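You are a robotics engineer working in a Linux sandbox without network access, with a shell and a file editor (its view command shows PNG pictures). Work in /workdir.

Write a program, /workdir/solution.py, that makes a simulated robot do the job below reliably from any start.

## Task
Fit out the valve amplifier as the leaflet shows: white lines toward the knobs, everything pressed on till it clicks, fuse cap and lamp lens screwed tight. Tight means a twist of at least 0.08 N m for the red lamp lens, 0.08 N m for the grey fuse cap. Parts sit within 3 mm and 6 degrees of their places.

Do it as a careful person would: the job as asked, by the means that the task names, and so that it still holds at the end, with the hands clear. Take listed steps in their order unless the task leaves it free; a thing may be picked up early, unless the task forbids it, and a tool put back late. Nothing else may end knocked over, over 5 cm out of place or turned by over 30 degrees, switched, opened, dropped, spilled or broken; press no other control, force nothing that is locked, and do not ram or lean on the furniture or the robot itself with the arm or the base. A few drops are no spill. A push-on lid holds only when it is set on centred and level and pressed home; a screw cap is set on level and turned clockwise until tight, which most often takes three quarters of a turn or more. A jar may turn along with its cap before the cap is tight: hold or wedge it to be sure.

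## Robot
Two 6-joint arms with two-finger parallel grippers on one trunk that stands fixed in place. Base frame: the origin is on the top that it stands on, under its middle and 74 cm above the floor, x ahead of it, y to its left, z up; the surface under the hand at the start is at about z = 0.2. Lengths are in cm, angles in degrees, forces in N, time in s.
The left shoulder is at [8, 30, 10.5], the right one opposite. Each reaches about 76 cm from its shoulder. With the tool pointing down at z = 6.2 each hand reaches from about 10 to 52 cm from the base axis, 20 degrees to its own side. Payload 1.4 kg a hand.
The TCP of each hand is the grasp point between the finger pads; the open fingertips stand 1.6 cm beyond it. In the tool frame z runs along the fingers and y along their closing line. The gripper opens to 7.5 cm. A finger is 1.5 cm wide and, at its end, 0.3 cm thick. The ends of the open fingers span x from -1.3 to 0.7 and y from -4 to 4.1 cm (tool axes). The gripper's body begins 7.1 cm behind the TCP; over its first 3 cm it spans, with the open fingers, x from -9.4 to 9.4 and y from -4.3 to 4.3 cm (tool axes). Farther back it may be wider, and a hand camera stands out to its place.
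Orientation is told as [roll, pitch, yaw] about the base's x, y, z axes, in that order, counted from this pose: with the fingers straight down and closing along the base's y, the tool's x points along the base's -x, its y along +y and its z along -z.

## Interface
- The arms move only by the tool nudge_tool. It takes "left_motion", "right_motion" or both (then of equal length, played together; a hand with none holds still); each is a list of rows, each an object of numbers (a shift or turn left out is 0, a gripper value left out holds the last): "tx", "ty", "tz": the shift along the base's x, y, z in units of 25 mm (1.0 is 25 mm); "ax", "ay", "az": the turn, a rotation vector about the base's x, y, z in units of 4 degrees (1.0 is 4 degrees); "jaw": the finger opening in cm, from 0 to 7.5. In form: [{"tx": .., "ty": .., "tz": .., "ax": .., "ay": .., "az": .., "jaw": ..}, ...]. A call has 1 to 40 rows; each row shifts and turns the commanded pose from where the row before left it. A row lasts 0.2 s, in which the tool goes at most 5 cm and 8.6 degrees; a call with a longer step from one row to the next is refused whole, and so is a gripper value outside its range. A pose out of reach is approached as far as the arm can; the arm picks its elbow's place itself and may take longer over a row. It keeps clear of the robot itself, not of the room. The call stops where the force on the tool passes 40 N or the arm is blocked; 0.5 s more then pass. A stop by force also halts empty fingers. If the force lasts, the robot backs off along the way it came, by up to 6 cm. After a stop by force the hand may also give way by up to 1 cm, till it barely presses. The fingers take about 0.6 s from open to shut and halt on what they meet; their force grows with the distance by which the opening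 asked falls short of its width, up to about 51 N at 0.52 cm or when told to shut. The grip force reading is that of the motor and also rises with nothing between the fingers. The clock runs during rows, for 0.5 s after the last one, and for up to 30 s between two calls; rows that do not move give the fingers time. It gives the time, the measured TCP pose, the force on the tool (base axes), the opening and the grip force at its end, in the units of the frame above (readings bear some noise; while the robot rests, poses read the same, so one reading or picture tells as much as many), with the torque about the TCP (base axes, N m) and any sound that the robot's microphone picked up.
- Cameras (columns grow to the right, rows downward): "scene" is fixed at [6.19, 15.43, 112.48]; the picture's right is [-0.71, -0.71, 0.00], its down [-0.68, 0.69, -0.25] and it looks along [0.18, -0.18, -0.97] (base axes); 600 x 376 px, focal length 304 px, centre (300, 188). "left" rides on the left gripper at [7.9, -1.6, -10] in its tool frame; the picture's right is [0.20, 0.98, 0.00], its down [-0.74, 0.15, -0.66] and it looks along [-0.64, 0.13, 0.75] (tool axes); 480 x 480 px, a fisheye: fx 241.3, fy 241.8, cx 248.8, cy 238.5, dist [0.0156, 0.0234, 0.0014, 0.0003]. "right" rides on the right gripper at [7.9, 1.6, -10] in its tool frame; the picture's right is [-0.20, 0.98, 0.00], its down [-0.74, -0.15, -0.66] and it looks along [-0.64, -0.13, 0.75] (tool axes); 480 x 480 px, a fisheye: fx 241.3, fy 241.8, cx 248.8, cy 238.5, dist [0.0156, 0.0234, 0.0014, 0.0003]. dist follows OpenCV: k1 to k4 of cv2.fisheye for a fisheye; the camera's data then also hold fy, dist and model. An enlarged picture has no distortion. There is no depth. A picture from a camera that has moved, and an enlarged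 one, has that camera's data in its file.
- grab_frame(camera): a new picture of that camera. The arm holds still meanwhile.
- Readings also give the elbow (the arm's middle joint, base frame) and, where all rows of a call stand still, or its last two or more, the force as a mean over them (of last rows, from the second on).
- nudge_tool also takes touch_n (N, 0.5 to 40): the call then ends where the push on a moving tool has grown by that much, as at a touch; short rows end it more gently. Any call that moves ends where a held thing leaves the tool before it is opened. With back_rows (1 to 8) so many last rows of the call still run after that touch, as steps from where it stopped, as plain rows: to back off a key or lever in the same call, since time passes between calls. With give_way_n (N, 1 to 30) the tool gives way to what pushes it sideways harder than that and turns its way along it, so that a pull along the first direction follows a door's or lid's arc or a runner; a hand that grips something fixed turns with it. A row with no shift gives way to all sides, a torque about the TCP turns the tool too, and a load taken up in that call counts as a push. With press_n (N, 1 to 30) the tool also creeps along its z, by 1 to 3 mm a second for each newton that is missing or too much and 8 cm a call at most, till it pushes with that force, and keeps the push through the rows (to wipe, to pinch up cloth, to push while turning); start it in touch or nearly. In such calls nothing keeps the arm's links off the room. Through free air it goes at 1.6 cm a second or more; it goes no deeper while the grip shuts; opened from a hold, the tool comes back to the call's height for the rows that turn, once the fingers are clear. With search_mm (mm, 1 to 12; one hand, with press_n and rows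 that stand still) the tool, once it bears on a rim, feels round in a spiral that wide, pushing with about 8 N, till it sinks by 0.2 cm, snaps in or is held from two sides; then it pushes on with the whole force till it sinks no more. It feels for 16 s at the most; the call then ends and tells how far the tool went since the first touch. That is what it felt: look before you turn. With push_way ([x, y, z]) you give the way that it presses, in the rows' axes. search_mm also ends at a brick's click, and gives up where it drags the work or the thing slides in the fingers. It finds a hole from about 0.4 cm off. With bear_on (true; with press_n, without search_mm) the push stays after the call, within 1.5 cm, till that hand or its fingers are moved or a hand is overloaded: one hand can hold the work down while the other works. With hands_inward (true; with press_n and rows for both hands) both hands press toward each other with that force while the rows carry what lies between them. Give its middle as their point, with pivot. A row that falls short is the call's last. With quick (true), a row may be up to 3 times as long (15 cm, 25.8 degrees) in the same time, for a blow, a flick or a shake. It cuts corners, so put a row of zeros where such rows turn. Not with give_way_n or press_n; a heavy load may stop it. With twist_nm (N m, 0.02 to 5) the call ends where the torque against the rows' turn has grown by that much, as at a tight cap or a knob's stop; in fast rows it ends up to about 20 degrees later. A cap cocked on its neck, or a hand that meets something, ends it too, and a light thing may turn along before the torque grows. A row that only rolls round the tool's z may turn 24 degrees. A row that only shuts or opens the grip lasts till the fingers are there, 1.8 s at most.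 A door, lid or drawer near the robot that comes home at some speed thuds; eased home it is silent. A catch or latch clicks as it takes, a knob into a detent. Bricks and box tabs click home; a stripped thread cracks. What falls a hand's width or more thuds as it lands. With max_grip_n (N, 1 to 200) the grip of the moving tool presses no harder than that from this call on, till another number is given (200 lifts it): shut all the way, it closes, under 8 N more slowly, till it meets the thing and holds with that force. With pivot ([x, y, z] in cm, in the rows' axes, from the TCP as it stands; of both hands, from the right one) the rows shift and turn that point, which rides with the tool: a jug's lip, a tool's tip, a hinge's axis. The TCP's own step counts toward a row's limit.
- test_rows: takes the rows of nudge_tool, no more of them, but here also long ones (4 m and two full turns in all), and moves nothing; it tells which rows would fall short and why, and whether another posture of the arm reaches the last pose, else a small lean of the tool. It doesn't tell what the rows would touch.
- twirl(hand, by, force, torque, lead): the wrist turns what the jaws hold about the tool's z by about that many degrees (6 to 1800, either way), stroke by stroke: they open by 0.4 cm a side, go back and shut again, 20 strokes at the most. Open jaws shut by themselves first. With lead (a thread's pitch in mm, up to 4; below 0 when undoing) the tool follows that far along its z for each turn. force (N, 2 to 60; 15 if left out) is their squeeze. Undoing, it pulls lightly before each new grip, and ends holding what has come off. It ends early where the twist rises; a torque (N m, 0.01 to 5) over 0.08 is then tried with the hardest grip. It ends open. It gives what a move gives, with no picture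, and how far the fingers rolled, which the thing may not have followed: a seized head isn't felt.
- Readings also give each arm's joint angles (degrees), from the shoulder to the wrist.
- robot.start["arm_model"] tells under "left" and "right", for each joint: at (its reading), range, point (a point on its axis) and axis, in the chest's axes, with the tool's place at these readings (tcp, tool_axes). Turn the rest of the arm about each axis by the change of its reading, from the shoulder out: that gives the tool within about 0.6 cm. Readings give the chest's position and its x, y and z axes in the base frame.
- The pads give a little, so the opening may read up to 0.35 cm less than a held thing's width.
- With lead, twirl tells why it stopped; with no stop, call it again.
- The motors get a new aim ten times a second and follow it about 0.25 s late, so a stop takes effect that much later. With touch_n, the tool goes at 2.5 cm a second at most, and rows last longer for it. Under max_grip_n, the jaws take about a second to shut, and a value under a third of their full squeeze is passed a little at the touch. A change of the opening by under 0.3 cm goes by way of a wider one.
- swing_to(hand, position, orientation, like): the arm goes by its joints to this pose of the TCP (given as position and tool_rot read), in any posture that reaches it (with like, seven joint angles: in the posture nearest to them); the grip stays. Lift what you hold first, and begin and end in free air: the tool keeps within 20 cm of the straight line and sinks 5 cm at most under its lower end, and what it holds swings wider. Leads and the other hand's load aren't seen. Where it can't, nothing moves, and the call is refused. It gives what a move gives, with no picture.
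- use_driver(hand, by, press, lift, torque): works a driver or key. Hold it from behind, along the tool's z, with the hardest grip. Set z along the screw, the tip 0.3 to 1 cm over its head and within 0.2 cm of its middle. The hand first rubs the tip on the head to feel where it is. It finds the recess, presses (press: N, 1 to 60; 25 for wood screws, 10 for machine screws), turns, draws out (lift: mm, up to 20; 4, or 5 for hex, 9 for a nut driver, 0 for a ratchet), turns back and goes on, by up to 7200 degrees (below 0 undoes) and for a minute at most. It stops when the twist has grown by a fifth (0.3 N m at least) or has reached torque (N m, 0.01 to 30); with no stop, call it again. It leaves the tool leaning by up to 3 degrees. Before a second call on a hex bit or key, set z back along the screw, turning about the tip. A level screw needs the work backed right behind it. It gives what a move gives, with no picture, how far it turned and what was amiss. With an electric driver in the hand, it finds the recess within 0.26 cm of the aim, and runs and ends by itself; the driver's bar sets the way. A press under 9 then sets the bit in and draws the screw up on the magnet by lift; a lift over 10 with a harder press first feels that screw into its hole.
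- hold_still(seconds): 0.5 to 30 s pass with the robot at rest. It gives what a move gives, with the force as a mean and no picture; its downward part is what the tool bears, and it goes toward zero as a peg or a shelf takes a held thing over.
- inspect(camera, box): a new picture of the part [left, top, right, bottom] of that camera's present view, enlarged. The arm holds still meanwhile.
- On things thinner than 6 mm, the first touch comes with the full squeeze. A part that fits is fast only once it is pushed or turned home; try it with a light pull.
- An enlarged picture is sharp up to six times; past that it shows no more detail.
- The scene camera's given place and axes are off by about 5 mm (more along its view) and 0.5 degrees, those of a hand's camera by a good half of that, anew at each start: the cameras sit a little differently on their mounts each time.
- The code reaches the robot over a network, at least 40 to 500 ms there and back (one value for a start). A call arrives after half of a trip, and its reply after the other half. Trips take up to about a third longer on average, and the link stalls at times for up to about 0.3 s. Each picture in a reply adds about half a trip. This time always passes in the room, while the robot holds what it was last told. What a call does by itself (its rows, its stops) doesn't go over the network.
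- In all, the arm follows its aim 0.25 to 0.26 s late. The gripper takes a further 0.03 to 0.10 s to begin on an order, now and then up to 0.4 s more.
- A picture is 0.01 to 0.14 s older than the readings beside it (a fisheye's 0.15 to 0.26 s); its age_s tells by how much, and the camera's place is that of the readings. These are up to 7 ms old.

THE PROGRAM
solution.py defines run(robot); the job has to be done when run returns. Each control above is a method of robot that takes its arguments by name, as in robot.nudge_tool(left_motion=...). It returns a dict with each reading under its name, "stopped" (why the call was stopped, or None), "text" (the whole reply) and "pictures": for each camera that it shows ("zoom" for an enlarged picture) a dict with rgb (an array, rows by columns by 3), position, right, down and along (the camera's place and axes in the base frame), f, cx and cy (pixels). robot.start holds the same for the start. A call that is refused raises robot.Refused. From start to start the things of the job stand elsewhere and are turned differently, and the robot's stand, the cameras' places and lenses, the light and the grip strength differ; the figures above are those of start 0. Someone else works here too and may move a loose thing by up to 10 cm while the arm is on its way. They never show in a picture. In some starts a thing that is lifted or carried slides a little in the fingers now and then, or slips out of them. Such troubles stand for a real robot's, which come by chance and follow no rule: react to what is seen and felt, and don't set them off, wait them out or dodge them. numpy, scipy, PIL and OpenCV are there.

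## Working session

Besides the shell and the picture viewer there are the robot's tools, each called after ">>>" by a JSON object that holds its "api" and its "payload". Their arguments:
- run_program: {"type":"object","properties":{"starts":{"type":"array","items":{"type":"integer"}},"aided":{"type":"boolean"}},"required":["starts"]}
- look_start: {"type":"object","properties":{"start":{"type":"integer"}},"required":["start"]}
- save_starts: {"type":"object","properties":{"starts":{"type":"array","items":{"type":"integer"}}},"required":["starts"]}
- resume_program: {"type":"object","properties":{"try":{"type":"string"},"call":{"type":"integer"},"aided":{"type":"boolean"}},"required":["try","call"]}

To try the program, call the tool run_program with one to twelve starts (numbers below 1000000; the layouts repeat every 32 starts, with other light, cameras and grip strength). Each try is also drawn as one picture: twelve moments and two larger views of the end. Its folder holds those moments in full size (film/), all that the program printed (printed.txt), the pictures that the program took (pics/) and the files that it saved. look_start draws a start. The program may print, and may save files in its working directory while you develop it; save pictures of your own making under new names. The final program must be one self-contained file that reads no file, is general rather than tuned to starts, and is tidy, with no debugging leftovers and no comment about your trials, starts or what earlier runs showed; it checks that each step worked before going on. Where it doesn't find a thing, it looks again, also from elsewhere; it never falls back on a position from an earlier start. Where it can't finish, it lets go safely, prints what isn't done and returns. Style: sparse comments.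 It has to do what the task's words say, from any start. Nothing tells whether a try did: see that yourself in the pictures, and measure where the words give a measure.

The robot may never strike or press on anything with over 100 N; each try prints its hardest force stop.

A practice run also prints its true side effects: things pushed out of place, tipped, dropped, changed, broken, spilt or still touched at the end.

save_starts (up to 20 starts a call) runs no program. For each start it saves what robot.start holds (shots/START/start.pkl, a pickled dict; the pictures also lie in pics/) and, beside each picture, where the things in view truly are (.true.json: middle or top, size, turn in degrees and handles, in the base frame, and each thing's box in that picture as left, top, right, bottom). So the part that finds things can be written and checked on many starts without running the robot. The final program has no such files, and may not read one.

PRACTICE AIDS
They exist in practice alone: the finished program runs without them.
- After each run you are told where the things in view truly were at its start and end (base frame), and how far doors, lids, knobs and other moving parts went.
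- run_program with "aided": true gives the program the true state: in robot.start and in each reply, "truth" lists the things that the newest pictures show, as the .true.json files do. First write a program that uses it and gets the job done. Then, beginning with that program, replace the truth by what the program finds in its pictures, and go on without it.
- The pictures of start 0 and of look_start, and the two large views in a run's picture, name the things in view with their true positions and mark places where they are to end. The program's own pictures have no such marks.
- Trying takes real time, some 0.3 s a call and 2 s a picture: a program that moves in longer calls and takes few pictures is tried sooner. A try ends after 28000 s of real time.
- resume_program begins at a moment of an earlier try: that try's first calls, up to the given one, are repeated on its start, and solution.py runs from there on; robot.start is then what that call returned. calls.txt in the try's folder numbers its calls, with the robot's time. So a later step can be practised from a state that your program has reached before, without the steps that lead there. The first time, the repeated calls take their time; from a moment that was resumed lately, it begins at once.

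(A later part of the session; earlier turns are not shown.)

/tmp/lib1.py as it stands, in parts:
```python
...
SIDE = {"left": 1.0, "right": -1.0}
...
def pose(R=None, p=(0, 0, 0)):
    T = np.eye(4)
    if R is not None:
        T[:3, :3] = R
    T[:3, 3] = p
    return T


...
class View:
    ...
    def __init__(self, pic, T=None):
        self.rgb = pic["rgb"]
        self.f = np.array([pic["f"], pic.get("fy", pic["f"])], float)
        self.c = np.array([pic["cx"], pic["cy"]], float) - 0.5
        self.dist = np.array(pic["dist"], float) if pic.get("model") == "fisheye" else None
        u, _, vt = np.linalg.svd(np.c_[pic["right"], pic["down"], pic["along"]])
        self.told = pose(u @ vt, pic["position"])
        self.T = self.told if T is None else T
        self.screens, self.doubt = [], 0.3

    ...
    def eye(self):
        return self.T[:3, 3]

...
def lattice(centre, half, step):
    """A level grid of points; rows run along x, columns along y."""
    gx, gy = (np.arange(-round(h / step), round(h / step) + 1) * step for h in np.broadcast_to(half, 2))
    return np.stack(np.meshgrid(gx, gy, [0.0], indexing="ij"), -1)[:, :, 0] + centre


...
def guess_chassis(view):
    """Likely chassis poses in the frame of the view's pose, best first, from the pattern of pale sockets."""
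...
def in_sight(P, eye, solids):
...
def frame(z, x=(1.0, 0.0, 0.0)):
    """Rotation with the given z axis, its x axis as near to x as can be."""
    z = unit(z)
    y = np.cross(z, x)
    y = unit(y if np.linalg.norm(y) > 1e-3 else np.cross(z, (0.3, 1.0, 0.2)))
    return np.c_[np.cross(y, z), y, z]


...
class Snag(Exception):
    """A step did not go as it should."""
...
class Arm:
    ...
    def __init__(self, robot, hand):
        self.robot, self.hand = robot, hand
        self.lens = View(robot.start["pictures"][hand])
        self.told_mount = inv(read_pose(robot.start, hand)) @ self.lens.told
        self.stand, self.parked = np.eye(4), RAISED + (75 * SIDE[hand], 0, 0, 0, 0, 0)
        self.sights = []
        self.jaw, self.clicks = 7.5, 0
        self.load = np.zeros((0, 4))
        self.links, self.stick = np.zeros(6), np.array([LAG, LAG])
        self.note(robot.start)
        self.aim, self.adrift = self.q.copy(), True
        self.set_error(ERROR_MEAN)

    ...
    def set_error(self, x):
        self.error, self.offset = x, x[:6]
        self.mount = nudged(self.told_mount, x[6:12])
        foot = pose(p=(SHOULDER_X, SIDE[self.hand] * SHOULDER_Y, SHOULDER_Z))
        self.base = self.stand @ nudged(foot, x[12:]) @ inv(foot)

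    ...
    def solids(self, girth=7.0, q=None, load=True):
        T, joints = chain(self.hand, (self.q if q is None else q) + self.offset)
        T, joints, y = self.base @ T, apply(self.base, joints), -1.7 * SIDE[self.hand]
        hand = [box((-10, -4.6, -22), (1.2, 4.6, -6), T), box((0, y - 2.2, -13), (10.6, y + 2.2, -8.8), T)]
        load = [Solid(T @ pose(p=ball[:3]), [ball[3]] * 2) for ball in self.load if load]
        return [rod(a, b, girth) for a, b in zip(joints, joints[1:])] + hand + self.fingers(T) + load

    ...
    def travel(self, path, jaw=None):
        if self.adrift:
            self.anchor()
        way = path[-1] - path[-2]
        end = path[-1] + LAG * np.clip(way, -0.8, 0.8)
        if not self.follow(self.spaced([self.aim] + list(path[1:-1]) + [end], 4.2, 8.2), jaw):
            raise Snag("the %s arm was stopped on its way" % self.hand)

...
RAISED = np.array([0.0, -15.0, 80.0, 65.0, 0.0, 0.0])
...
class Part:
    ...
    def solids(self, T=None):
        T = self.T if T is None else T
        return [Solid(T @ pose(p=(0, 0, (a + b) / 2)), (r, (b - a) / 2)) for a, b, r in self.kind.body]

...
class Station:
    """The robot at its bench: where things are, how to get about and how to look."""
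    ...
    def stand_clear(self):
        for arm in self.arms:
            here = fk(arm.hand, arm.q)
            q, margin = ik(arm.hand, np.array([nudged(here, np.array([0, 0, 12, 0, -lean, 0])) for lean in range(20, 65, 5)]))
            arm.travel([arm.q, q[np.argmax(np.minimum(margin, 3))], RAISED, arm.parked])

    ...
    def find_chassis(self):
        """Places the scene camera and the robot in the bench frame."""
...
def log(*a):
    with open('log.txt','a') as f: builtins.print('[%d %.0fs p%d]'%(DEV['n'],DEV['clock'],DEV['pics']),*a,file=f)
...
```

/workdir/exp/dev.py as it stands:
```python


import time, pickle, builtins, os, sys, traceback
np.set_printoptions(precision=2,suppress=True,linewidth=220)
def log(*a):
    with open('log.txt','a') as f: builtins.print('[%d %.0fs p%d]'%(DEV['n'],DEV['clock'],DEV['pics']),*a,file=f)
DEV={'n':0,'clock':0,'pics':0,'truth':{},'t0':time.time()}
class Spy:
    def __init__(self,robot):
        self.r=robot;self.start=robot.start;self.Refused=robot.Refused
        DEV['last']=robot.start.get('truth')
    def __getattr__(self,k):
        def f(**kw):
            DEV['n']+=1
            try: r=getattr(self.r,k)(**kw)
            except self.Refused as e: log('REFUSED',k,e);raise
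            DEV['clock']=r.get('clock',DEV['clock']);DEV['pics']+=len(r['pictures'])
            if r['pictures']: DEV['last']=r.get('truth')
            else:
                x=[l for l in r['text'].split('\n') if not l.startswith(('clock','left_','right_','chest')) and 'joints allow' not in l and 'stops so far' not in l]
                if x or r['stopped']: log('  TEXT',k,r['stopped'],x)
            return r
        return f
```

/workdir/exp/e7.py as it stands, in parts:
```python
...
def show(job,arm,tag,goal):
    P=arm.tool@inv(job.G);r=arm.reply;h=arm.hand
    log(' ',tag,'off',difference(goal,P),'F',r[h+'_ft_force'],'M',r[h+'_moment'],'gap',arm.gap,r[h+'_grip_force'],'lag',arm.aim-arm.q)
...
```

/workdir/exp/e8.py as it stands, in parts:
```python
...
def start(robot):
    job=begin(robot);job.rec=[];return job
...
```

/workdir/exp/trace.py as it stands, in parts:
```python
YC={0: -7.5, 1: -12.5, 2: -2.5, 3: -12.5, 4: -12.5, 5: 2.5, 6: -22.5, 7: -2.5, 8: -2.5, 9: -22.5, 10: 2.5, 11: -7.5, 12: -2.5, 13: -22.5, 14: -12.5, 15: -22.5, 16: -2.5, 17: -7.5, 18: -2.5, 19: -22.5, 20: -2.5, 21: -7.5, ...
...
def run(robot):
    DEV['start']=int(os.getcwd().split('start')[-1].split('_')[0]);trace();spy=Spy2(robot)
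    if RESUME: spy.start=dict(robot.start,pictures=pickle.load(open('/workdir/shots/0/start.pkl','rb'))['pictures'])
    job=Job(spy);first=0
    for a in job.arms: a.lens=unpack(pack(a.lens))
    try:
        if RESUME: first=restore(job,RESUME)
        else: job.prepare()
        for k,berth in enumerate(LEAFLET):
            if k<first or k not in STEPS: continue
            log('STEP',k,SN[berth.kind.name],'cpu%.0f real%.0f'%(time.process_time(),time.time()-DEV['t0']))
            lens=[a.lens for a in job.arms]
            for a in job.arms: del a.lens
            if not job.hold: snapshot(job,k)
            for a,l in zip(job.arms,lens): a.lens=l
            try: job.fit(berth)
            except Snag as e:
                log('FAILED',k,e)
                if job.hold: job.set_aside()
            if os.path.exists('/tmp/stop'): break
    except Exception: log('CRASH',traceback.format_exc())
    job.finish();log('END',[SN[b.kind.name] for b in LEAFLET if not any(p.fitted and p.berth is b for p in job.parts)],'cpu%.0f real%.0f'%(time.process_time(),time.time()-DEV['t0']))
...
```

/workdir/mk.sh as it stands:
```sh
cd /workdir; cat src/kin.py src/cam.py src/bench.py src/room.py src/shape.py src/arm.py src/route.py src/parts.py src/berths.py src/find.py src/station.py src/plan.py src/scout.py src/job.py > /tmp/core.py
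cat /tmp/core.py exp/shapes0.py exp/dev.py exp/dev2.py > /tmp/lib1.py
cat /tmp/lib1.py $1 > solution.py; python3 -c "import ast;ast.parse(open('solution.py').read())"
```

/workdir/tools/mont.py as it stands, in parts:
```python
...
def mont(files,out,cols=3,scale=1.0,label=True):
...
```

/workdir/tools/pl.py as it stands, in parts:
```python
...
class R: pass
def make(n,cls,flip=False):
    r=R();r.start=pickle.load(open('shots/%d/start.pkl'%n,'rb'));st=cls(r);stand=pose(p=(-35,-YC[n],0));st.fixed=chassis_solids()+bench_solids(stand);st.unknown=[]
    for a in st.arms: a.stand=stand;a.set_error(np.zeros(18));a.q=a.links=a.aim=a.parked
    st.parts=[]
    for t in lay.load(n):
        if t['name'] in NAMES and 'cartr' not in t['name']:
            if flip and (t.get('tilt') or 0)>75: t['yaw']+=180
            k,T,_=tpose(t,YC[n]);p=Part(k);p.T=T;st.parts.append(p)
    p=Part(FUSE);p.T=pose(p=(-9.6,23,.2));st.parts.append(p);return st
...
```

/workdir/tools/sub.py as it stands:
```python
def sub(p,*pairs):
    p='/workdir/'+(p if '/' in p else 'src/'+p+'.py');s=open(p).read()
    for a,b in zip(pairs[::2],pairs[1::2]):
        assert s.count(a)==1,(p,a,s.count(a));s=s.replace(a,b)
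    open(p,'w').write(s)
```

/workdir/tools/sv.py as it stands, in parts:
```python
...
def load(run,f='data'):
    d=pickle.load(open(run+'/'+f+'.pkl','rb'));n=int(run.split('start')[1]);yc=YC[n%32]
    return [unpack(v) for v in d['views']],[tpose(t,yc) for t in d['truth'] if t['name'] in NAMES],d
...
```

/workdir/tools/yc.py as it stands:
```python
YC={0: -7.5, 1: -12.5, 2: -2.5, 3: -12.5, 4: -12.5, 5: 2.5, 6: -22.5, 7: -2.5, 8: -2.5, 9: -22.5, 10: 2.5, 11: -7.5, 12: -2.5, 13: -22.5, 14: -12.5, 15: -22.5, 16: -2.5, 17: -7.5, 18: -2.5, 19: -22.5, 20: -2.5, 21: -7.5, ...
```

>>> {"api": "run_program", "payload": {"starts": [24,7], "aided": true}}

```text
start 24: the program ran to its end; ended at 208 s after 101 calls; force stops 0; side effects: none; picture: runs/020_start24/film.png
truly, at the start (base frame, cm): white cartridge fuse middle [25.4, 25.5, 1.8], turned 90.0 degrees; blue can capacitor middle [32.0, 40.0, 4.6], turned -12.0 degrees; blue can capacitor middle [5.7, 13.2, 4.5], turned 28.0 degrees; small red valve middle [15.9, 13.8, 3.9], turned 35.0 degrees; small red valve middle [62.6, 37.7, 3.9], turned 114.0 degrees; screening can middle [8.3, -4.2, 4.3], turned 162.0 degrees; big brown valve middle [56.1, 35.6, 2.0], turned -132.0 degrees; big brown valve middle [38.2, 25.5, 6.4], turned -99.0 degrees; tall black valve middle [44.6, 25.5, 5.6], turned -106.0 degrees; grey fuse cap middle [13.5, 6.9, 1.2], turned -4.0 degrees; red lamp lens middle [32.4, -22.9, 1.1], turned 61.0 degrees; big cream knob middle [3.6, -10.9, 1.0], turned 151.0 degrees; small black knob middle [16.8, -8.8, 1.0], turned 175.0 degrees; small black knob middle [39.3, -18.0, 1.2], turned -91.0 degrees; yellow gear middle [25.0, 43.2, 0.9], turned 90.0 degrees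; white disc clamp middle [32.0, 47.0, 1.0], turned 90.0 degrees
truly, at the end (base frame, cm): white cartridge fuse middle [25.4, 25.5, 1.8], turned 90.0 degrees; blue can capacitor middle [32.0, 40.0, 4.6], turned -12.0 degrees; blue can capacitor middle [5.7, 13.2, 4.5], turned 28.0 degrees; small red valve middle [15.9, 13.8, 3.9], turned 35.0 degrees; small red valve middle [62.6, 37.7, 3.9], turned 114.0 degrees; screening can middle [19.3, -32.9, 4.4], turned 33.0 degrees; screening can middle [8.3, -4.2, 4.3], turned 162.0 degrees; big brown valve middle [56.1, 35.6, 2.0], turned -132.0 degrees; big brown valve middle [38.2, 25.5, 6.4], turned -99.0 degrees; tall black valve middle [44.6, 25.5, 5.6], turned -106.0 degrees; grey fuse cap middle [13.5, 6.9, 1.2], turned -4.0 degrees; red lamp lens middle [32.4, -22.9, 1.1], turned 61.0 degrees; big cream knob middle [3.6, -10.9, 1.0], turned 151.0 degrees; small black knob middle [16.8, -8.8, 1.0], turned 175.0 degrees; small black knob middle [39.3, -18.0, 1.2], turned -91.0 degrees; test supply middle [25.0, -62.8, 3.0], turned -90.0 degrees

start 7: the program ran to its end; ended at 11 s after 15 calls; force stops 0; side effects: none; picture: runs/020_start7/film.png
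truly, at the start (base frame, cm): white cartridge fuse middle [25.4, 20.5, 1.8], turned 90.0 degrees; blue can capacitor middle [17.7, 34.0, 4.5], turned -157.0 degrees; blue can capacitor middle [32.2, 15.7, 4.7], turned 1.0 degrees; small red valve middle [51.7, 32.1, 3.9], turned 81.0 degrees; small red valve middle [32.2, 32.5, 3.9], turned -136.0 degrees; screening can middle [34.0, -32.9, 4.4], turned 130.0 degrees; screening can middle [45.4, -32.4, 4.4], turned -74.0 degrees; big brown valve middle [41.8, 34.6, 2.1], turned -91.0 degrees; big brown valve middle [38.2, 20.5, 6.4], turned -99.0 degrees; tall black valve middle [9.6, 14.0, 1.6], turned -108.0 degrees; grey fuse cap middle [24.1, -26.1, 1.3], turned -104.0 degrees; red lamp lens middle [58.8, -29.0, 1.0], turned -30.0 degrees; big cream knob middle [40.6, -39.1, 1.0], turned -70.0 degrees; small black knob middle [25.5, -38.7, 1.2], turned -158.0 degrees; small black knob middle [44.8, -24.3, 1.2], turned 2.0 degrees; white disc clamp middle [32.0, 42.0, 1.0], turned 90.0 degrees
truly, at the end (base frame, cm): white cartridge fuse middle [25.4, 20.5, 1.8], turned 90.0 degrees; blue can capacitor middle [17.7, 34.0, 4.5], turned -157.0 degrees; blue can capacitor middle [32.2, 15.7, 4.7], turned 1.0 degrees; small red valve middle [51.7, 32.1, 3.9], turned 81.0 degrees; small red valve middle [32.2, 32.5, 3.9], turned -136.0 degrees; screening can middle [34.0, -32.9, 4.4], turned 130.0 degrees; screening can middle [45.4, -32.4, 4.4], turned -74.0 degrees; big brown valve middle [41.8, 34.6, 2.1], turned -91.0 degrees; big brown valve middle [38.2, 20.5, 6.4], turned -99.0 degrees; tall black valve middle [9.6, 14.0, 1.6], turned -108.0 degrees; big cream knob middle [40.6, -39.1, 1.0], turned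 -70.0 degrees; small black knob middle [25.5, -38.7, 1.2], turned -158.0 degrees; test supply middle [25.0, -67.8, 3.0], turned -90.0 degrees; green test lead middle [20.1, -58.5, 0.4]; blue test lead middle [20.1, -51.5, 0.4]; grey gear middle [25.0, 51.2, 0.9], turned 90.0 degrees
```

```bash
cd /workdir; cat > tools/lg.sh <<'E'
sed -n "/${2:-.}/,/${3:-XXXX}/p" runs/$1/log.txt | sed -E 's/^\[([0-9]+) [0-9]+s p[0-9]+\]/\1/; s/ +/ /g; s/np.float64//g; s/-?\.00?\b/0/g; s/the commanded pose.*//' | cut -c1-${4:-260}
E
sh tools/lg.sh 020_start24 . "STEP 2" 500| head -90
```

```text
30 cal right 8
55 cal left 8
96 survey 1193 20
99 CRASH Traceback (most recent call last):
 File "solution.py", line 2135, in run
 else: job.prepare()
 ~~~~~~~~~~~^^
 File "solution.py", line 1971, in prepare
 self.search(fallen=False)
 ~~~~~~~~~~~^^^^^^^^^^^^^^
 File "solution.py", line 1624, in search
 self.identify(self.survey(area, visits), area, fallen)
 ~~~~~~~~~~~~~^^^^^^^^^^^^^^^^^^^^^^^^^^^^^^^^^^^^^^^^^
 File "solution.py", line 2059, in g
 r=f(*a,**kw)
 File "solution.py", line 1608, in identify
 score = min(score + 0.05, examine(kind, T, [view])[0])
 ~~~~~~~^^^^^^^^^^^^^^^^^
 File "solution.py", line 2060, in g
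 if after: after(r,c,*a,**kw)
 ~~~~~^^^^^^^^^^^^^
 File "solution.py", line 2074, in _exam
 if len(views)==1: log(' close',where(k,r[1]),'%.2f'%r[0],terr(k,r[1]));keep('close',views,k.name,T,r)
 ~~~~~^^^^^^^^
 File "solution.py", line 2050, in where
 def where(k,T): return SN[k.name]+('?' if T is None else F(apply(T,(0,0,k.length/2)),1)+('' if T[2,2]>.9 else 'L%d'%math.degrees(math.atan2(T[1,2],T[0,2]))))
 ~^^^^^^^^^^^^^^^^^^^^^^^^^^^^^
 File "solution.py", line 2041, in F
 def F(v,d=2): return '['+' '.join(('%.*f'%(d,x)).replace('0.','.',abs(x)<.995) for x in np.ravel(v))+']'
 ~~~~~~~~^^^^^^^^^^^^^^^^^^^^^^^^^^^^^^^^^^^^^^^^^^^^^^^^^^^^^^^^^^^^^^^^^^^
 File "solution.py", line 2041, in <genexpr>
 def F(v,d=2): return '['+' '.join(('%.*f'%(d,x)).replace('0.','.',abs(x)<.995) for x in np.ravel(v))+']'
 ~~~~~~~~~~~~~~~~~~~~~~^^^^^^^^^^^^^^^^^^^^^^
TypeError: 'numpy.bool' object cannot be interpreted as an integer

101 END ['C', 'C', 'r', 'r', 'can', 'can', 'B', 'B', 'T', 'f', 'lens', 'cap', 'K', 'k', 'k'] cpu23 real155
```

```bash
cd /workdir; sed -i "s/abs(x)<.995/int(abs(x)<.995)/; s/traceback.format_exc()/repr(sys.exc_info()[1]),*['%s:%d'%(f.name,f.lineno) for f in traceback.extract_tb(sys.exc_info()[2]) if f.name!='g']/" exp/trace.py; sh tools/lg.sh 020_start7 | grep -v '~\|\^'; tail -8 runs/020_start7/calls.txt | cut -c1-200; ls runs/020_start7/pics | head; wc -l /tmp/core.py
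```

```text
15 CRASH Traceback (most recent call last):
 File "solution.py", line 2135, in run
 else: job.prepare()
 File "solution.py", line 1967, in prepare
 self.find_chassis()
 File "solution.py", line 1292, in find_chassis
 raise Snag("the chassis is not to be seen")
<run_path>.Snag: the chassis is not to be seen

15 END ['C', 'C', 'r', 'r', 'can', 'can', 'B', 'B', 'T', 'f', 'lens', 'cap', 'K', 'k', 'k'] cpu1 real11
8 10.2 s inspect
9 10.4 s inspect
10 10.5 s inspect
11 10.6 s inspect
12 10.7 s inspect
13 10.8 s inspect
14 10.9 s inspect
15 11.0 s inspect
000_left.json
000_left.png
000_right.json
000_right.png
000_scene.json
000_scene.png
006_scene.json
006_scene.png
007_zoom.json
007_zoom.png
1999 /tmp/core.py
```

```bash
cd /workdir; wc -l src/*.py | tail -20; cat tools/mont.py; python3 - <<'E'
import sys;sys.path[:0]=['tools']
from sv import *
mont([cv2.imread('runs/020_start7/pics/%s.png'%n)[...,::-1] for n in ('006_scene','007_zoom')],'/tmp/a.png',2,1)
E
```

```text
  256 src/arm.py
   84 src/bench.py
   74 src/berths.py
   93 src/cam.py
  151 src/find.py
  354 src/job.py
  118 src/kin.py
   91 src/parts.py
  155 src/plan.py
  127 src/room.py
   60 src/route.py
   96 src/scout.py
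  155 src/shape.py
  185 src/station.py
 1999 total
import sys
from PIL import Image, ImageDraw
def mont(files,out,cols=3,scale=1.0,label=True):
    ims=[Image.open(f).convert('RGB') if isinstance(f,str) else Image.fromarray(f) for f in files]
    if scale!=1: ims=[i.resize((int(i.width*scale),int(i.height*scale)),Image.LANCZOS) for i in ims]
    w=max(i.width for i in ims);h=max(i.height for i in ims)
    rows=(len(ims)+cols-1)//cols
    W=Image.new('RGB',(w*min(cols,len(ims)),h*rows))
    for k,i in enumerate(ims):
        if label and isinstance(files[k],str): ImageDraw.Draw(i).text((2,2),'/'.join(files[k].split('/')[-3:]).replace('pics/',''),fill=(255,255,0))
        W.paste(i,((k%cols)*w,(k//cols)*h))
    W.save(out)
if __name__=='__main__':
    mont(sys.argv[4:],sys.argv[1],int(sys.argv[2]),float(sys.argv[3]))
```

View /tmp/a.png

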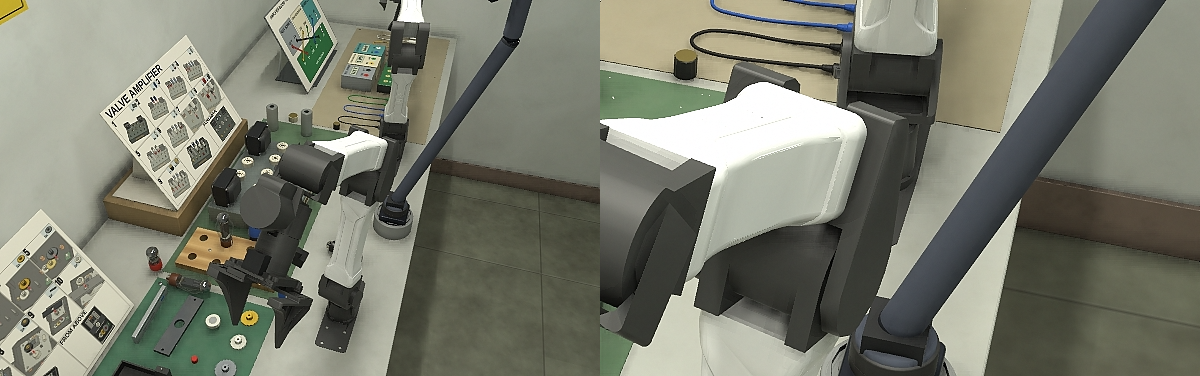

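>>> {"api": "save_starts", "payload": {"starts": [100,101,102,103,104,105,106,107,108,109,110,111,112,113,114,115,116,117,118,120]}}

```text
shots/100: start.pkl, pics/000_scene.true.json, pics/000_right.true.json, pics/000_left.true.json
shots/101: start.pkl, pics/000_scene.true.json, pics/000_right.true.json, pics/000_left.true.json
start 102: the simulator could not run this start; take another
shots/103: start.pkl, pics/000_scene.true.json, pics/000_right.true.json, pics/000_left.true.json
shots/104: start.pkl, pics/000_scene.true.json, pics/000_right.true.json, pics/000_left.true.json
shots/105: start.pkl, pics/000_scene.true.json, pics/000_right.true.json, pics/000_left.true.json
shots/106: start.pkl, pics/000_scene.true.json, pics/000_right.true.json, pics/000_left.true.json
shots/107: start.pkl, pics/000_scene.true.json, pics/000_right.true.json, pics/000_left.true.json
shots/108: start.pkl, pics/000_scene.true.json, pics/000_right.true.json, pics/000_left.true.json
shots/109: start.pkl, pics/000_scene.true.json, pics/000_right.true.json, pics/000_left.true.json
shots/110: start.pkl, pics/000_scene.true.json, pics/000_right.true.json, pics/000_left.true.json
shots/111: start.pkl, pics/000_scene.true.json, pics/000_right.true.json, pics/000_left.true.json
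shots/112: start.pkl, pics/000_scene.true.json, pics/000_right.true.json, pics/000_left.true.json
shots/113: start.pkl, pics/000_scene.true.json, pics/000_right.true.json, pics/000_left.true.json
shots/114: start.pkl, pics/000_scene.true.json, pics/000_right.true.json, pics/000_left.true.json
shots/115: start.pkl, pics/000_scene.true.json, pics/000_right.true.json, pics/000_left.true.json
shots/116: start.pkl, pics/000_scene.true.json, pics/000_right.true.json, pics/000_left.true.json
shots/117: start.pkl, pics/000_scene.true.json, pics/000_right.true.json, pics/000_left.true.json
shots/118: start.pkl, pics/000_scene.true.json, pics/000_right.true.json, pics/000_left.true.json
shots/120: start.pkl, pics/000_scene.true.json, pics/000_right.true.json, pics/000_left.true.json
```

```bash
cd /workdir; python3 - <<'E'
import sys;sys.path[:0]=['tools']
from sv import *
o=[]
for n in sorted(int(d) for d in os.listdir('shots')):
    try: p=pickle.load(open('shots/%d/start.pkl'%n,'rb'))['pictures']['scene']
    except Exception: continue
    o.append('%d %s %s f%d'%(n,np.round(p['position']).astype(int).tolist(),np.round(p['along'],1).tolist(),p['f']))
print(' | '.join(o).replace(', ',',').replace('0.','.'))
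E
```

```text
0 [6,15,112] [.2,-.2,-1.0] f304 | 1 [-12,31,92] [.4,-.4,-.8] f338 | 2 [12,-9,110] [.2,.2,-1.0] f386 | 3 [4,-2,109] [.3,-.0,-1.0] f426 | 4 [10,-37,110] [.1,.3,-1.0] f327 | 5 [-2,5,116] [.2,.0,-1.0] f451 | 6 [-10,39,90] [.5,-.5,-.7] f438 | 7 [-7,98,99] [.2,-.7,-.7] f516 | 8 [-5,-8,107] [.4,.1,-.9] f486 | 9 [4,-41,112] [.2,.2,-1.0] f445 | 10 [0,-11,111] [.3,.1,-.9] f504 | 11 [-2,15,118] [.2,-.2,-1.0] f359 | 12 [10,-6,110] [.2,.0,-1.0] f449 | 13 [10,-21,114] [.2,.0,-1.0] f516 | 14 [0,-22,111] [.2,.1,-1.0] f413 | 15 [8,-11,114] [.2,-.0,-1.0] f492 | 16 [-2,12,115] [.2,-.1,-1.0] f379 | 17 [-9,-31,141] [.3,.2,-.9] f516 | 18 [-11,-71,122] [.3,.5,-.8] f516 | 19 [9,-39,114] [.2,.3,-.9] f458 | 20 [-3,-3,106] [.3,.0,-1.0] f440 | 21 [12,16,109] [.2,-.2,-1.0] f395 | 22 [-17,-16,148] [.3,-.0,-1.0] f516 | 24 [5,-16,115] [.2,.2,-1.0] f413 | 25 [0,22,108] [.3,-.2,-.9] f404 | 26 [-4,-23,148] [.2,.1,-1.0] f516 | 27 [3,6,112] [.3,-.2,-.9] f442 | 28 [-5,-49,142] [.2,.3,-.9] f516 | 29 [6,-2,115] [.2,.0,-1.0] f366 | 30 [-7,1,145] [.2,-.1,-1.0] f516 | 31 [-9,-53,143] [.2,.3,-.9] f516 | 100 [-19,-81,121] [.3,.5,-.8] f516 | 101 [2,27,115] [.2,-.2,-1.0] f457 | 103 [-16,-63,84] [.4,.6,-.7] f476 | 104 [0,-12,108] [.3,.2,-.9] f475 | 105 [-6,1,109] [.3,-.2,-.9] f399 | 106 [2,-11,111] [.3,.2,-.9] f501 | 107 [3,25,116] [.2,-.2,-.9] f367 | 108 [7,-11,109] [.2,.1,-1.0] f412 | 109 [5,-6,112] [.2,-.1,-1.0] f447 | 110 [-8,-20,145] [.3,.0,-1.0] f516 | 111 [3,35,97] [.3,-.5,-.8] f439 | 112 [-4,-9,115] [.3,.1,-1.0] f453 | 113 [-5,-35,141] [.2,.2,-.9] f516 | 114 [-27,-74,111] [.4,.5,-.7] f516 | 115 [-7,-7,113] [.3,-.0,-.9] f369 | 116 [9,-30,106] [.2,.3,-.9] f485 | 117 [6,17,107] [.2,-.2,-1.0] f396 | 118 [-15,-19,113] [.3,-.0,-.9] f410 | 120 [2,-6,116] [.3,.1,-1.0] f463
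```

```bash
cd /workdir; python3 - <<'E'
import sys;sys.path[:0]=['/workdir/tools']
from sub import sub
sub('station','''    def stand_clear(self):
        for arm in self.arms:
''','''    def stand_clear(self):
        """Raises the arms and swings them out of the scene camera's way."""
        bench = lattice(np.array([35.0, -5, 6]), (15, 36), 3.0).reshape(-1, 3)
        for arm in self.arms:
            parks = RAISED + np.outer((75, 95, 115, 135), (SIDE[arm.hand], 0, 0, 0, 0, 0))
            arm.parked = max(parks, key=lambda q: in_sight(bench, self.scene.eye, arm.solids(q=q)).mean() - abs(q[0]) / 1500)
''','''            if seen and len(seen[0]) >= 6:
                break
        else:
            raise Snag("the chassis is not to be seen")
''','''            if seen and len(seen[0]) >= 5:
                break
        else:
            return False
''','''            arm.set_error(arm.error)
''','''            arm.set_error(arm.error)
        return True
''','Places the scene camera and the robot in the bench frame.','Places the scene camera and the robot in the bench frame, if the sockets show.')
sub('arm','np.eye(4), RAISED + (75 * SIDE[hand], 0, 0, 0, 0, 0)','np.eye(4), RAISED')
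sub('job','''        self.find_chassis()
''','''        swings = [0, 135, 45]
        while not self.find_chassis():
            if not swings:
                raise Snag("the chassis is not to be seen")
            for arm in self.arms:
                arm.travel([arm.q, RAISED + (swings[0] * SIDE[arm.hand], 0, 0, 0, 0, 0)])
            swings.pop(0)
''')
E
sh mk.sh exp/trace.py;python3 - <<'E'
import sys;sys.path[:0]=['/workdir/tools']
from pl import *
for n in (0,1,6,7,18,28,100,103,111,114):
    r=R();r.start=pickle.load(open('shots/%d/start.pkl'%n,'rb'));st=Station(r);bench = lattice(np.array([35.0, -5, 6]), (15, 36), 3.0).reshape(-1, 3)
    print(n,*[np.array([in_sight(bench,st.scene.eye,a.solids(q=RAISED+[z*SIDE[a.hand],0,0,0,0,0])).mean() for z in (75,95,115,135)]) for a in st.arms],guess_chassis(st.scene)[0][:2,3],YC[n%32])
E
```

```text
0 [1. 1. 1. 1.] [1. 1. 1. 1.] [33.42 -8.08] -7.5
1 [0.93 0.93 0.93 0.92] [1. 1. 1. 1.] [ 35.17 -13.72] -12.5
6 [0.88 0.9  0.91 0.9 ] [1. 1. 1. 1.] [ 33.83 -22.79] -22.5
7 [0.52 0.86 0.93 0.92] [1. 1. 1. 1.] [39.52 32.81] -2.5
18 [1. 1. 1. 1.] [0.82 0.92 0.97 0.96] [35.21 -3.07] -2.5
28 [1. 1. 1. 1.] [0.96 1.   1.   0.99] [35.65 -8.  ] -7.5
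100 [1. 1. 1. 1.] [0.68 0.82 0.92 0.93] [ 0.41 10.65] -12.5
103 [1. 1. 1. 1.] [0.35 0.38 0.65 0.8 ] [-6.81 15.07] -2.5
111 [1.   1.   1.   0.99] [1. 1. 1. 1.] [ 34.76 -21.17] -22.5
114 [1. 1. 1. 1.] [0.51 0.65 0.79 0.88] [-7.86 29.76] -2.5
```

>>> {"api": "run_program", "payload": {"starts": [24,7], "aided": true}}

```text
start 24: the program ran to its end; ended at 4208 s after 2065 calls; force stops 2, the hardest at 40 N; side effects: none; picture: runs/022_start24/film.png
truly, at the start (base frame, cm): white cartridge fuse middle [25.4, 25.5, 1.8], turned 90.0 degrees; blue can capacitor middle [32.0, 40.0, 4.6], turned -12.0 degrees; blue can capacitor middle [5.7, 13.2, 4.5], turned 28.0 degrees; small red valve middle [15.9, 13.8, 3.9], turned 35.0 degrees; small red valve middle [62.6, 37.7, 3.9], turned 114.0 degrees; screening can middle [8.3, -4.2, 4.3], turned 162.0 degrees; big brown valve middle [56.1, 35.6, 2.0], turned -132.0 degrees; big brown valve middle [38.2, 25.5, 6.4], turned -99.0 degrees; tall black valve middle [44.6, 25.5, 5.6], turned -106.0 degrees; grey fuse cap middle [13.5, 6.9, 1.2], turned -4.0 degrees; red lamp lens middle [32.4, -22.9, 1.1], turned 61.0 degrees; big cream knob middle [3.6, -10.9, 1.0], turned 151.0 degrees; small black knob middle [16.8, -8.8, 1.0], turned 175.0 degrees; small black knob middle [39.3, -18.0, 1.2], turned -91.0 degrees; yellow gear middle [25.0, 43.2, 0.9], turned 90.0 degrees; white disc clamp middle [32.0, 47.0, 1.0], turned 90.0 degrees
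truly, at the end (base frame, cm): white cartridge fuse middle [25.4, 25.5, 1.8], turned 90.0 degrees; blue can capacitor middle [44.0, 3.9, 10.8], turned -80.0 degrees; blue can capacitor middle [45.0, -2.0, 10.8], turned -80.0 degrees; small red valve middle [35.4, 12.1, 10.3], turned -79.0 degrees; screening can middle [35.4, 12.1, 10.5], turned 113.0 degrees; screening can middle [36.5, 6.2, 10.5], turned 92.0 degrees; big brown valve middle [38.8, -6.6, 12.2], turned -79.0 degrees; big brown valve middle [37.6, -0.1, 12.2], turned -80.0 degrees; tall black valve middle [39.9, -12.7, 11.4], turned -80.0 degrees; grey fuse cap middle [32.3, -13.6, 8.8], turned 10.0 degrees; red lamp lens middle [31.2, -7.7, 7.3], turned 142.0 degrees; big cream knob middle [3.6, -10.9, 1.0], turned 151.0 degrees; small black knob middle [16.8, -8.8, 1.0], turned 175.0 degrees; small black knob middle [39.3, -18.0, 1.2], turned -91.0 degrees; test supply middle [25.0, -62.8, 3.0], turned -90.0 degrees; amplifier board jig middle [12.0, -72.0, 2.7], turned -90.0 degrees
While clearing away: the right arm was stopped on its way
While clearing away: the right arm was stopped on its way

start 7: the program ran to its end; ended at 3382 s after 2022 calls; force stops 0; side effects: none; picture: runs/022_start7/film.png
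truly, at the start (base frame, cm): white cartridge fuse middle [25.4, 20.5, 1.8], turned 90.0 degrees; blue can capacitor middle [17.7, 34.0, 4.5], turned -157.0 degrees; blue can capacitor middle [32.2, 15.7, 4.7], turned 1.0 degrees; small red valve middle [51.7, 32.1, 3.9], turned 81.0 degrees; small red valve middle [32.2, 32.5, 3.9], turned -136.0 degrees; screening can middle [34.0, -32.9, 4.4], turned 130.0 degrees; screening can middle [45.4, -32.4, 4.4], turned -74.0 degrees; big brown valve middle [41.8, 34.6, 2.1], turned -91.0 degrees; big brown valve middle [38.2, 20.5, 6.4], turned -99.0 degrees; tall black valve middle [9.6, 14.0, 1.6], turned -108.0 degrees; grey fuse cap middle [24.1, -26.1, 1.3], turned -104.0 degrees; red lamp lens middle [58.8, -29.0, 1.0], turned -30.0 degrees; big cream knob middle [40.6, -39.1, 1.0], turned -70.0 degrees; small black knob middle [25.5, -38.7, 1.2], turned -158.0 degrees; small black knob middle [44.8, -24.3, 1.2], turned 2.0 degrees; white disc clamp middle [32.0, 42.0, 1.0], turned 90.0 degrees
truly, at the end (base frame, cm): white cartridge fuse middle [28.2, -14.7, 7.9], turned 48.0 degrees; blue can capacitor middle [42.8, -5.5, 10.8], turned -90.0 degrees; blue can capacitor middle [48.3, 0.5, 1.9], turned -2.0 degrees; small red valve middle [35.8, 10.1, 10.3], turned -90.0 degrees; screening can middle [35.8, 10.1, 10.6], turned -163.0 degrees; screening can middle [35.8, 4.1, 10.5], turned -24.0 degrees; big brown valve middle [24.0, -25.2, 2.1], turned 97.0 degrees; big brown valve middle [35.8, -2.3, 12.2], turned -91.0 degrees; tall black valve middle [9.6, 14.0, 1.6], turned -108.0 degrees; grey fuse cap middle [28.2, -14.7, 8.8], turned -158.0 degrees; red lamp lens middle [28.2, -8.7, 7.3], turned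 -51.0 degrees; big cream knob middle [28.2, 9.3, 7.6], turned 23.0 degrees; small black knob middle [28.2, 3.1, 7.6], turned -48.0 degrees; small black knob middle [28.2, -2.5, 7.6], turned 82.0 degrees; test supply middle [25.0, -67.8, 3.0], turned -90.0 degrees; green test lead middle [20.1, -58.5, 0.4]
```

```bash
cd /workdir; sh tools/lg.sh 021_start24 . "STEP 2" 700| head -90
```

```text
sed: can't read runs/021_start24/log.txt: No such file or directory
```

```bash
cd /workdir; sh tools/lg.sh 022_start24 . "STEP 2" 600| head -70; grep -E "STEP|SNAG|SEATED|FAILED|CRASH|END|TEXT" runs/022_start24/log.txt | grep -v "heard: snap\|torque grew" | cut -c1-170 | head -70
```

```text
30 cal right 8
55 cal left 8
96 survey 1193 20
99 close r[-19.1 11.4 3.9] 0.40 ERR[0 .1 0] tilt1/0 yaw55
102 close B[3.3 23.1 6.3] 0.17 ERR[.1 .1 -.1] tilt2/0 yaw-171
105 close can[-15.8 -35.5 4.4] 0.30 ERR[-.1 -.1 0] tilt1/0
108 close T[9.7 230 5.5] 0.28 ERR[.1 0 -.1] tilt2/0 yaw-164
111 close B[21.1 33.1 20]L-40 0.19 ERR[0 0 0] tilt83/84
115 close f[-9.6 230 1.8] 0.12 ERR[0 0 0] tilt1/0
118 close cap[-21.5 4.2 1.3] 0.26 ERR[0 -.2 .1] tilt1/0
121 close B[11.4 4.5 4.8]L154 0.07 ERR[8.2 -18.5 -1.6] tilt37/0
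124 close B[-26.4 36.6 5.9] 0.03 ERR[-29.6 13.6 -.5] tilt6/0 yaw-171
128 close cap[-26.6 -23.8 1.9] 0.09 ERR[-5.1 -28.2 .7] tilt5/0
131 close cap[-3.5 44.5 1.3] 0.20 ERR[180 40.1 .1] tilt3/0
131 FOUND C[-2.9 37.8 40]0.49 C[-29.3 10.8 4.3]0.43 r[27.6 35.2 3.9]0.47 r[-19.1 11.4 3.9]0.39 can[-26.7 -6.7 4.3]0.34 can[-15.7 -35.4 4.4]0.34 B[210 330 1.9]L-370.19 B? T[9.6 230 5.5]0.28 f? lens[-2.5 -25.5 .9]0.61 cap? K[-31.5 -13.4 10]0.41 k[4.3 -20.5 10]0.45 k[-18.2 -11.2 .9]0.37
131 STEP 0 C cpu23 real246
131 study C[-2.9 37.8 40]
136 study 2 [.06 .02 -.03][.2 -.4 0] 0.51 sh [.01 .02 -.04] [-.12 -.34 .56] ERR[.2 .3 -.6] tilt0/0 yaw102
136 like 0.52
136 line True -102.7 unseen 0 yaw-1
136 pick C[-2.8 37.8 40] left turn-40 tilt20 h6.4 jaw+2.4 cost 0.6
139 pick 1 [-.08 0 .01][0 1.1 0] 0.67 sh [.04 -.11 .47] ERR[.2 .3 -.6] tilt1/0 yaw-1
139 like 0.37
143 grip 3.4 True
144 seat 0 True turn-40 tilt20 h6.4
151 reg [-.02 -.03 .01] 0.92 way [-.5 .3 .8]
151 reg [-.09 .14 -.06] 0.59 way [-.3 -.8 .5]
151 measure 2 [-.08 .04 .20][-.7 -.4 0] 0.72 sh [.02 0 .02] [-.02 0 -.02] ERR[0 0 0] tilt1/1 yaw-1
151 line True 0.5 unseen 0 yaw-0
165 TEXT nudge_tool None ['heard: snap']
165 press True dip:1.14 2:0.11
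171 check 2 [0 0 -.06][-.1 -.1 0] 0.49 sh [.04 -.06 -.14] [-.11 -.04 .07] ERR[0 0 0] tilt0/0 yaw0
171 line True -00 unseen 0 yaw-0
171 SEATED C [0 0 0] yaw 00 tilt 0 fitted True
171 STEP 1 C cpu25 real320
171 study C[-29.3 10.8 4.3]
176 study 2 [.03 .05 -.18][-.1 -.1 0] 0.63 sh [0 0 -.05] [-.03 .03 .24] ERR[0 .1 -.4] tilt1/0 yaw62
176 like 0.42
176 line True -62.2 unseen 0 yaw-0
176 pick C[-29.3 10.8 4.1] right turn10 tilt40 h6.4 jaw+2.4 cost 2.1
179 pick 1 [-.01 0 0][0 .1 0] 0.74 sh [-.15 .02 .31] ERR[0 .1 -.4] tilt0/0 yaw-0
179 like 0.50
184 grip 3.41 True
185 seat 0 True turn10 tilt41 h6.5
191 reg [.10 .01 .02] 0.69 way [-.8 0 .6]
191 reg [.08 -.05 .08] 0.61 way [-.3 .8 .5]
191 measure 2 [-.13 0 .11][.1 -.6 0] 0.67 sh [-.02 -.01 .02] [.02 .01 -.01] ERR[0 0 .1] tilt1/1 yaw0
191 line True 0.2 unseen 0 yaw1
195 TEXT nudge_tool None ['heard: snap']
195 press True dip:0.71 2:0.03
201 check 2 [0 0 .06][0 .1 0] 0.51 sh [.16 -.07 .07] [.12 0 -.01] ERR[0 0 .1] tilt0/0 yaw0
201 line True -0.2 unseen 0 yaw-0
201 SEATED C [0 0 0] yaw 00 tilt 0 fitted True
201 STEP 2 r cpu26 real385
201 study r[-19.1 11.4 3.9]
206 study 2 [.02 -.05 .08][-.5 -.3 0] 0.57 sh [0 -.01 .02] [-.04 .09 -.02] ERR[0 0 .1] tilt0/0 yaw55
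206 like 0.44
206 line True -53.5 unseen 0 yaw2
206 pick r[-19.1 11.3 40] left turn-90 tilt10 h50 jaw+2.4 cost 3.3
210 pick 1 [-.06 -.01 0][-.1 .8 0] 0.60 sh [-.04 -.03 .06] ERR[0 0 .1] tilt1/0 yaw2
210 like 0.40
214 grip 2.74 True
215 seat 0 True turn-90 tilt10 h50
222 reg [.07 .01 0] 0.85 way [-.1 .5 .8]
222 reg [-.03 .03 -.02] 0.93 way [-.8 -.3 .5]
222 measure 2 [-.18 -.03 .03][.1 1.3 0] 0.55 sh [-.01 .01 .01] [.01 -.02 -.01] ERR[0 0 .1] tilt2/2 yaw1
222 line True -2.4 unseen 0 yaw-2
228 TEXT nudge_tool None ['heard: snap']
228 press True dip:0.69 2:0.11
234 check 2 [0 0 .12][.2 .1 0] 0.45 sh [-.04 .14 .01] [-.24 .04 .10] ERR[0 0 .1] tilt0/0 yaw-1
[131 272s p49] STEP 0 C cpu23 real246
[171 340s p56]   SEATED C [-.0 .0 -.0] yaw 0.0 tilt 0 fitted True
[171 340s p56] STEP 1 C cpu25 real320
[201 394s p63]   SEATED C [-.0 .0 -.0] yaw 0.0 tilt 0 fitted True
[201 394s p63] STEP 2 r cpu26 real385
[234 461s p70]   SEATED r [-.0 .0 .0] yaw 1.0 tilt 0 fitted True
[234 461s p70] STEP 3 r cpu27 real456
[287 561s p83]   SEATED r [-.0 .1 .1] yaw 107.0 tilt 0 fitted False
[323 629s p91]   SEATED r [-.0 .0 .0] yaw -1.0 tilt 0 fitted True
[323 629s p91] STEP 4 can cpu31 real657
[328 642s p93]  SNAG the screening can is not where it was @ fit:1960 fetch:1925 pick:1712
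[443 856s p133]   SEATED can [-.0 .0 -.0] yaw  tilt 0 fitted True
[443 856s p133] STEP 5 can cpu47 real882
[477 917s p139]   SEATED can [-.0 .0 -.0] yaw  tilt 0 fitted True
[477 917s p139] STEP 6 B cpu47 real978
[519 990s p146]   SEATED B [-.0 .0 .0] yaw 0.0 tilt 0 fitted True
[519 990s p146] STEP 7 B cpu49 real1071
[572 1097s p157]   SEATED B [-.0 .0 .0] yaw 0.0 tilt 0 fitted True
[572 1097s p157] STEP 8 T cpu51 real1202
[612 1172s p164]   SEATED T [-.0 .0 .0] yaw 0.0 tilt 0 fitted True
[612 1172s p164] STEP 9 f cpu52 real1280
[668 1275s p190]  SNAG no fuse is to be seen @ fit:1960 fetch:1918
[733 1405s p220]  SNAG no fuse is to be seen @ fit:1960 fetch:1918
[784 1511s p244]  SNAG no fuse is to be seen @ fit:1960 fetch:1918
[823 1595s p265]   TEXT nudge_tool None ["right hand out of reach, approached as far as the arm can: row 11 (row 11: the arm would meet the robot's body; short by 2.4 cm 
[823 1595s p265]  SNAG the right arm was stopped on its way @ fit:1960 fetch:1925 pick:1706 reach:1396 go:1250 travel:752
[831 1622s p267]   TEXT nudge_tool None ["right hand out of reach, approached as far as the arm can: row 19 (row 19: the arm would meet the robot's body; short by 2.1 cm 
[831 1622s p267]  SNAG the right arm was stopped on its way @ fit:1960 fetch:1925 pick:1706 reach:1396 go:1250 travel:752
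[839 1648s p269]   TEXT nudge_tool None ["right hand out of reach, approached as far as the arm can: row 19 (row 19: the arm would meet the robot's body; short by 2.9 cm 
[839 1648s p269]  SNAG the right arm was stopped on its way @ fit:1960 fetch:1925 pick:1706 reach:1396 go:1250 travel:752
[847 1675s p271]   TEXT nudge_tool None ["right hand out of reach, approached as far as the arm can: row 19 (row 19: the arm would meet the robot's body; short by 2.2 cm 
[847 1675s p271]  SNAG the right arm was stopped on its way @ fit:1960 fetch:1925 pick:1706 reach:1396 go:1250 travel:752
[853 1689s p273]  SNAG the fuse is not where it was @ fit:1960 fetch:1921 study:1647
[953 1890s p320]  SNAG no fuse is to be seen @ fit:1960 fetch:1918
[986 1953s p339]  SNAG the fuse is not where it was @ fit:1960 fetch:1921 study:1647
[1089 2173s p386]  SNAG no fuse is to be seen @ fit:1960 fetch:1918
[1122 2237s p405]  SNAG the fuse is not where it was @ fit:1960 fetch:1921 study:1647
[1175 2359s p428] FAILED 9 the fuse is not where it was
[1175 2359s p428] STEP 10 lens cpu133 real2559
[1267 2581s p433]   SEATED lens [-.0 .0 -.3] yaw  tilt 0 fitted True
[1267 2581s p433] STEP 11 cap cpu134 real2867
[1268 2581s p434]  SNAG the grey fuse cap is not where it was @ fit:1960 fetch:1921 study:1647
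[1334 2702s p465]  SNAG the grey fuse cap is not where it was @ fit:1960 fetch:1921 study:1647
[1390 2810s p491]  SNAG the grey fuse cap is not where it was @ fit:1960 fetch:1921 study:1647
[1508 3039s p546]  SNAG the grey fuse cap is not where it was @ fit:1960 fetch:1921 study:1647
[1628 3292s p602]  SNAG no grey fuse cap is to be seen @ fit:1960 fetch:1918
[1666 3365s p623]  SNAG the grey fuse cap is not where it was @ fit:1960 fetch:1921 study:1647
[1733 3494s p654]  SNAG the grey fuse cap is not where it was @ fit:1960 fetch:1921 study:1647
[1749 3527s p660]  SNAG the grey fuse cap is not where it was @ fit:1960 fetch:1921 study:1647
[1828 3704s p690]   TEXT nudge_tool None ["right hand out of reach, approached as far as the arm can: row 18 (row 18: the arm can't take that pose from this posture; shor
[1828 3704s p690]  SNAG the right arm was stopped on its way @ fit:1962 insert:1858 offer:1827 aimed_views:1791 go:1250 travel:752
[1896 3880s p693]  SNAG the grey fuse cap is not where it was @ fit:1962 insert:1869 check:1879
[2010 4096s p747]  SNAG no grey fuse cap is to be seen @ fit:1960 fetch:1918
[2057 4193s p768]  SNAG the grey fuse cap does not come up @ fit:1960 fetch:1925 pick:1724 lift:1735
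[2058 4195s p768] FAILED 11 the grey fuse cap does not come up
[2059 4196s p768]   TEXT nudge_tool stopped in row 2 (right hand): the force on the tool passed its limit at 40 N (the readings are from after the stop); the commanded po
[2059 4196s p768] CRASH Snag('the right arm was stopped on its way') run:2157 set_aside:1996 put_down:1760 reach:1396 go:1250 travel:752
[2061 4199s p768]   TEXT nudge_tool stopped in row 5 (right hand): the force on the tool passed its limit at 40 N (the readings are from after the stop); the commanded po
[2063 4203s p768]   TEXT nudge_tool stopped in row 7 (right hand): the held thing left the tool; the commanded pose is now the measured one ['stopped in row 7 (right hand
[2065 4207s p768] END ['f', 'cap', 'K', 'k', 'k'] cpu208 real4544
```

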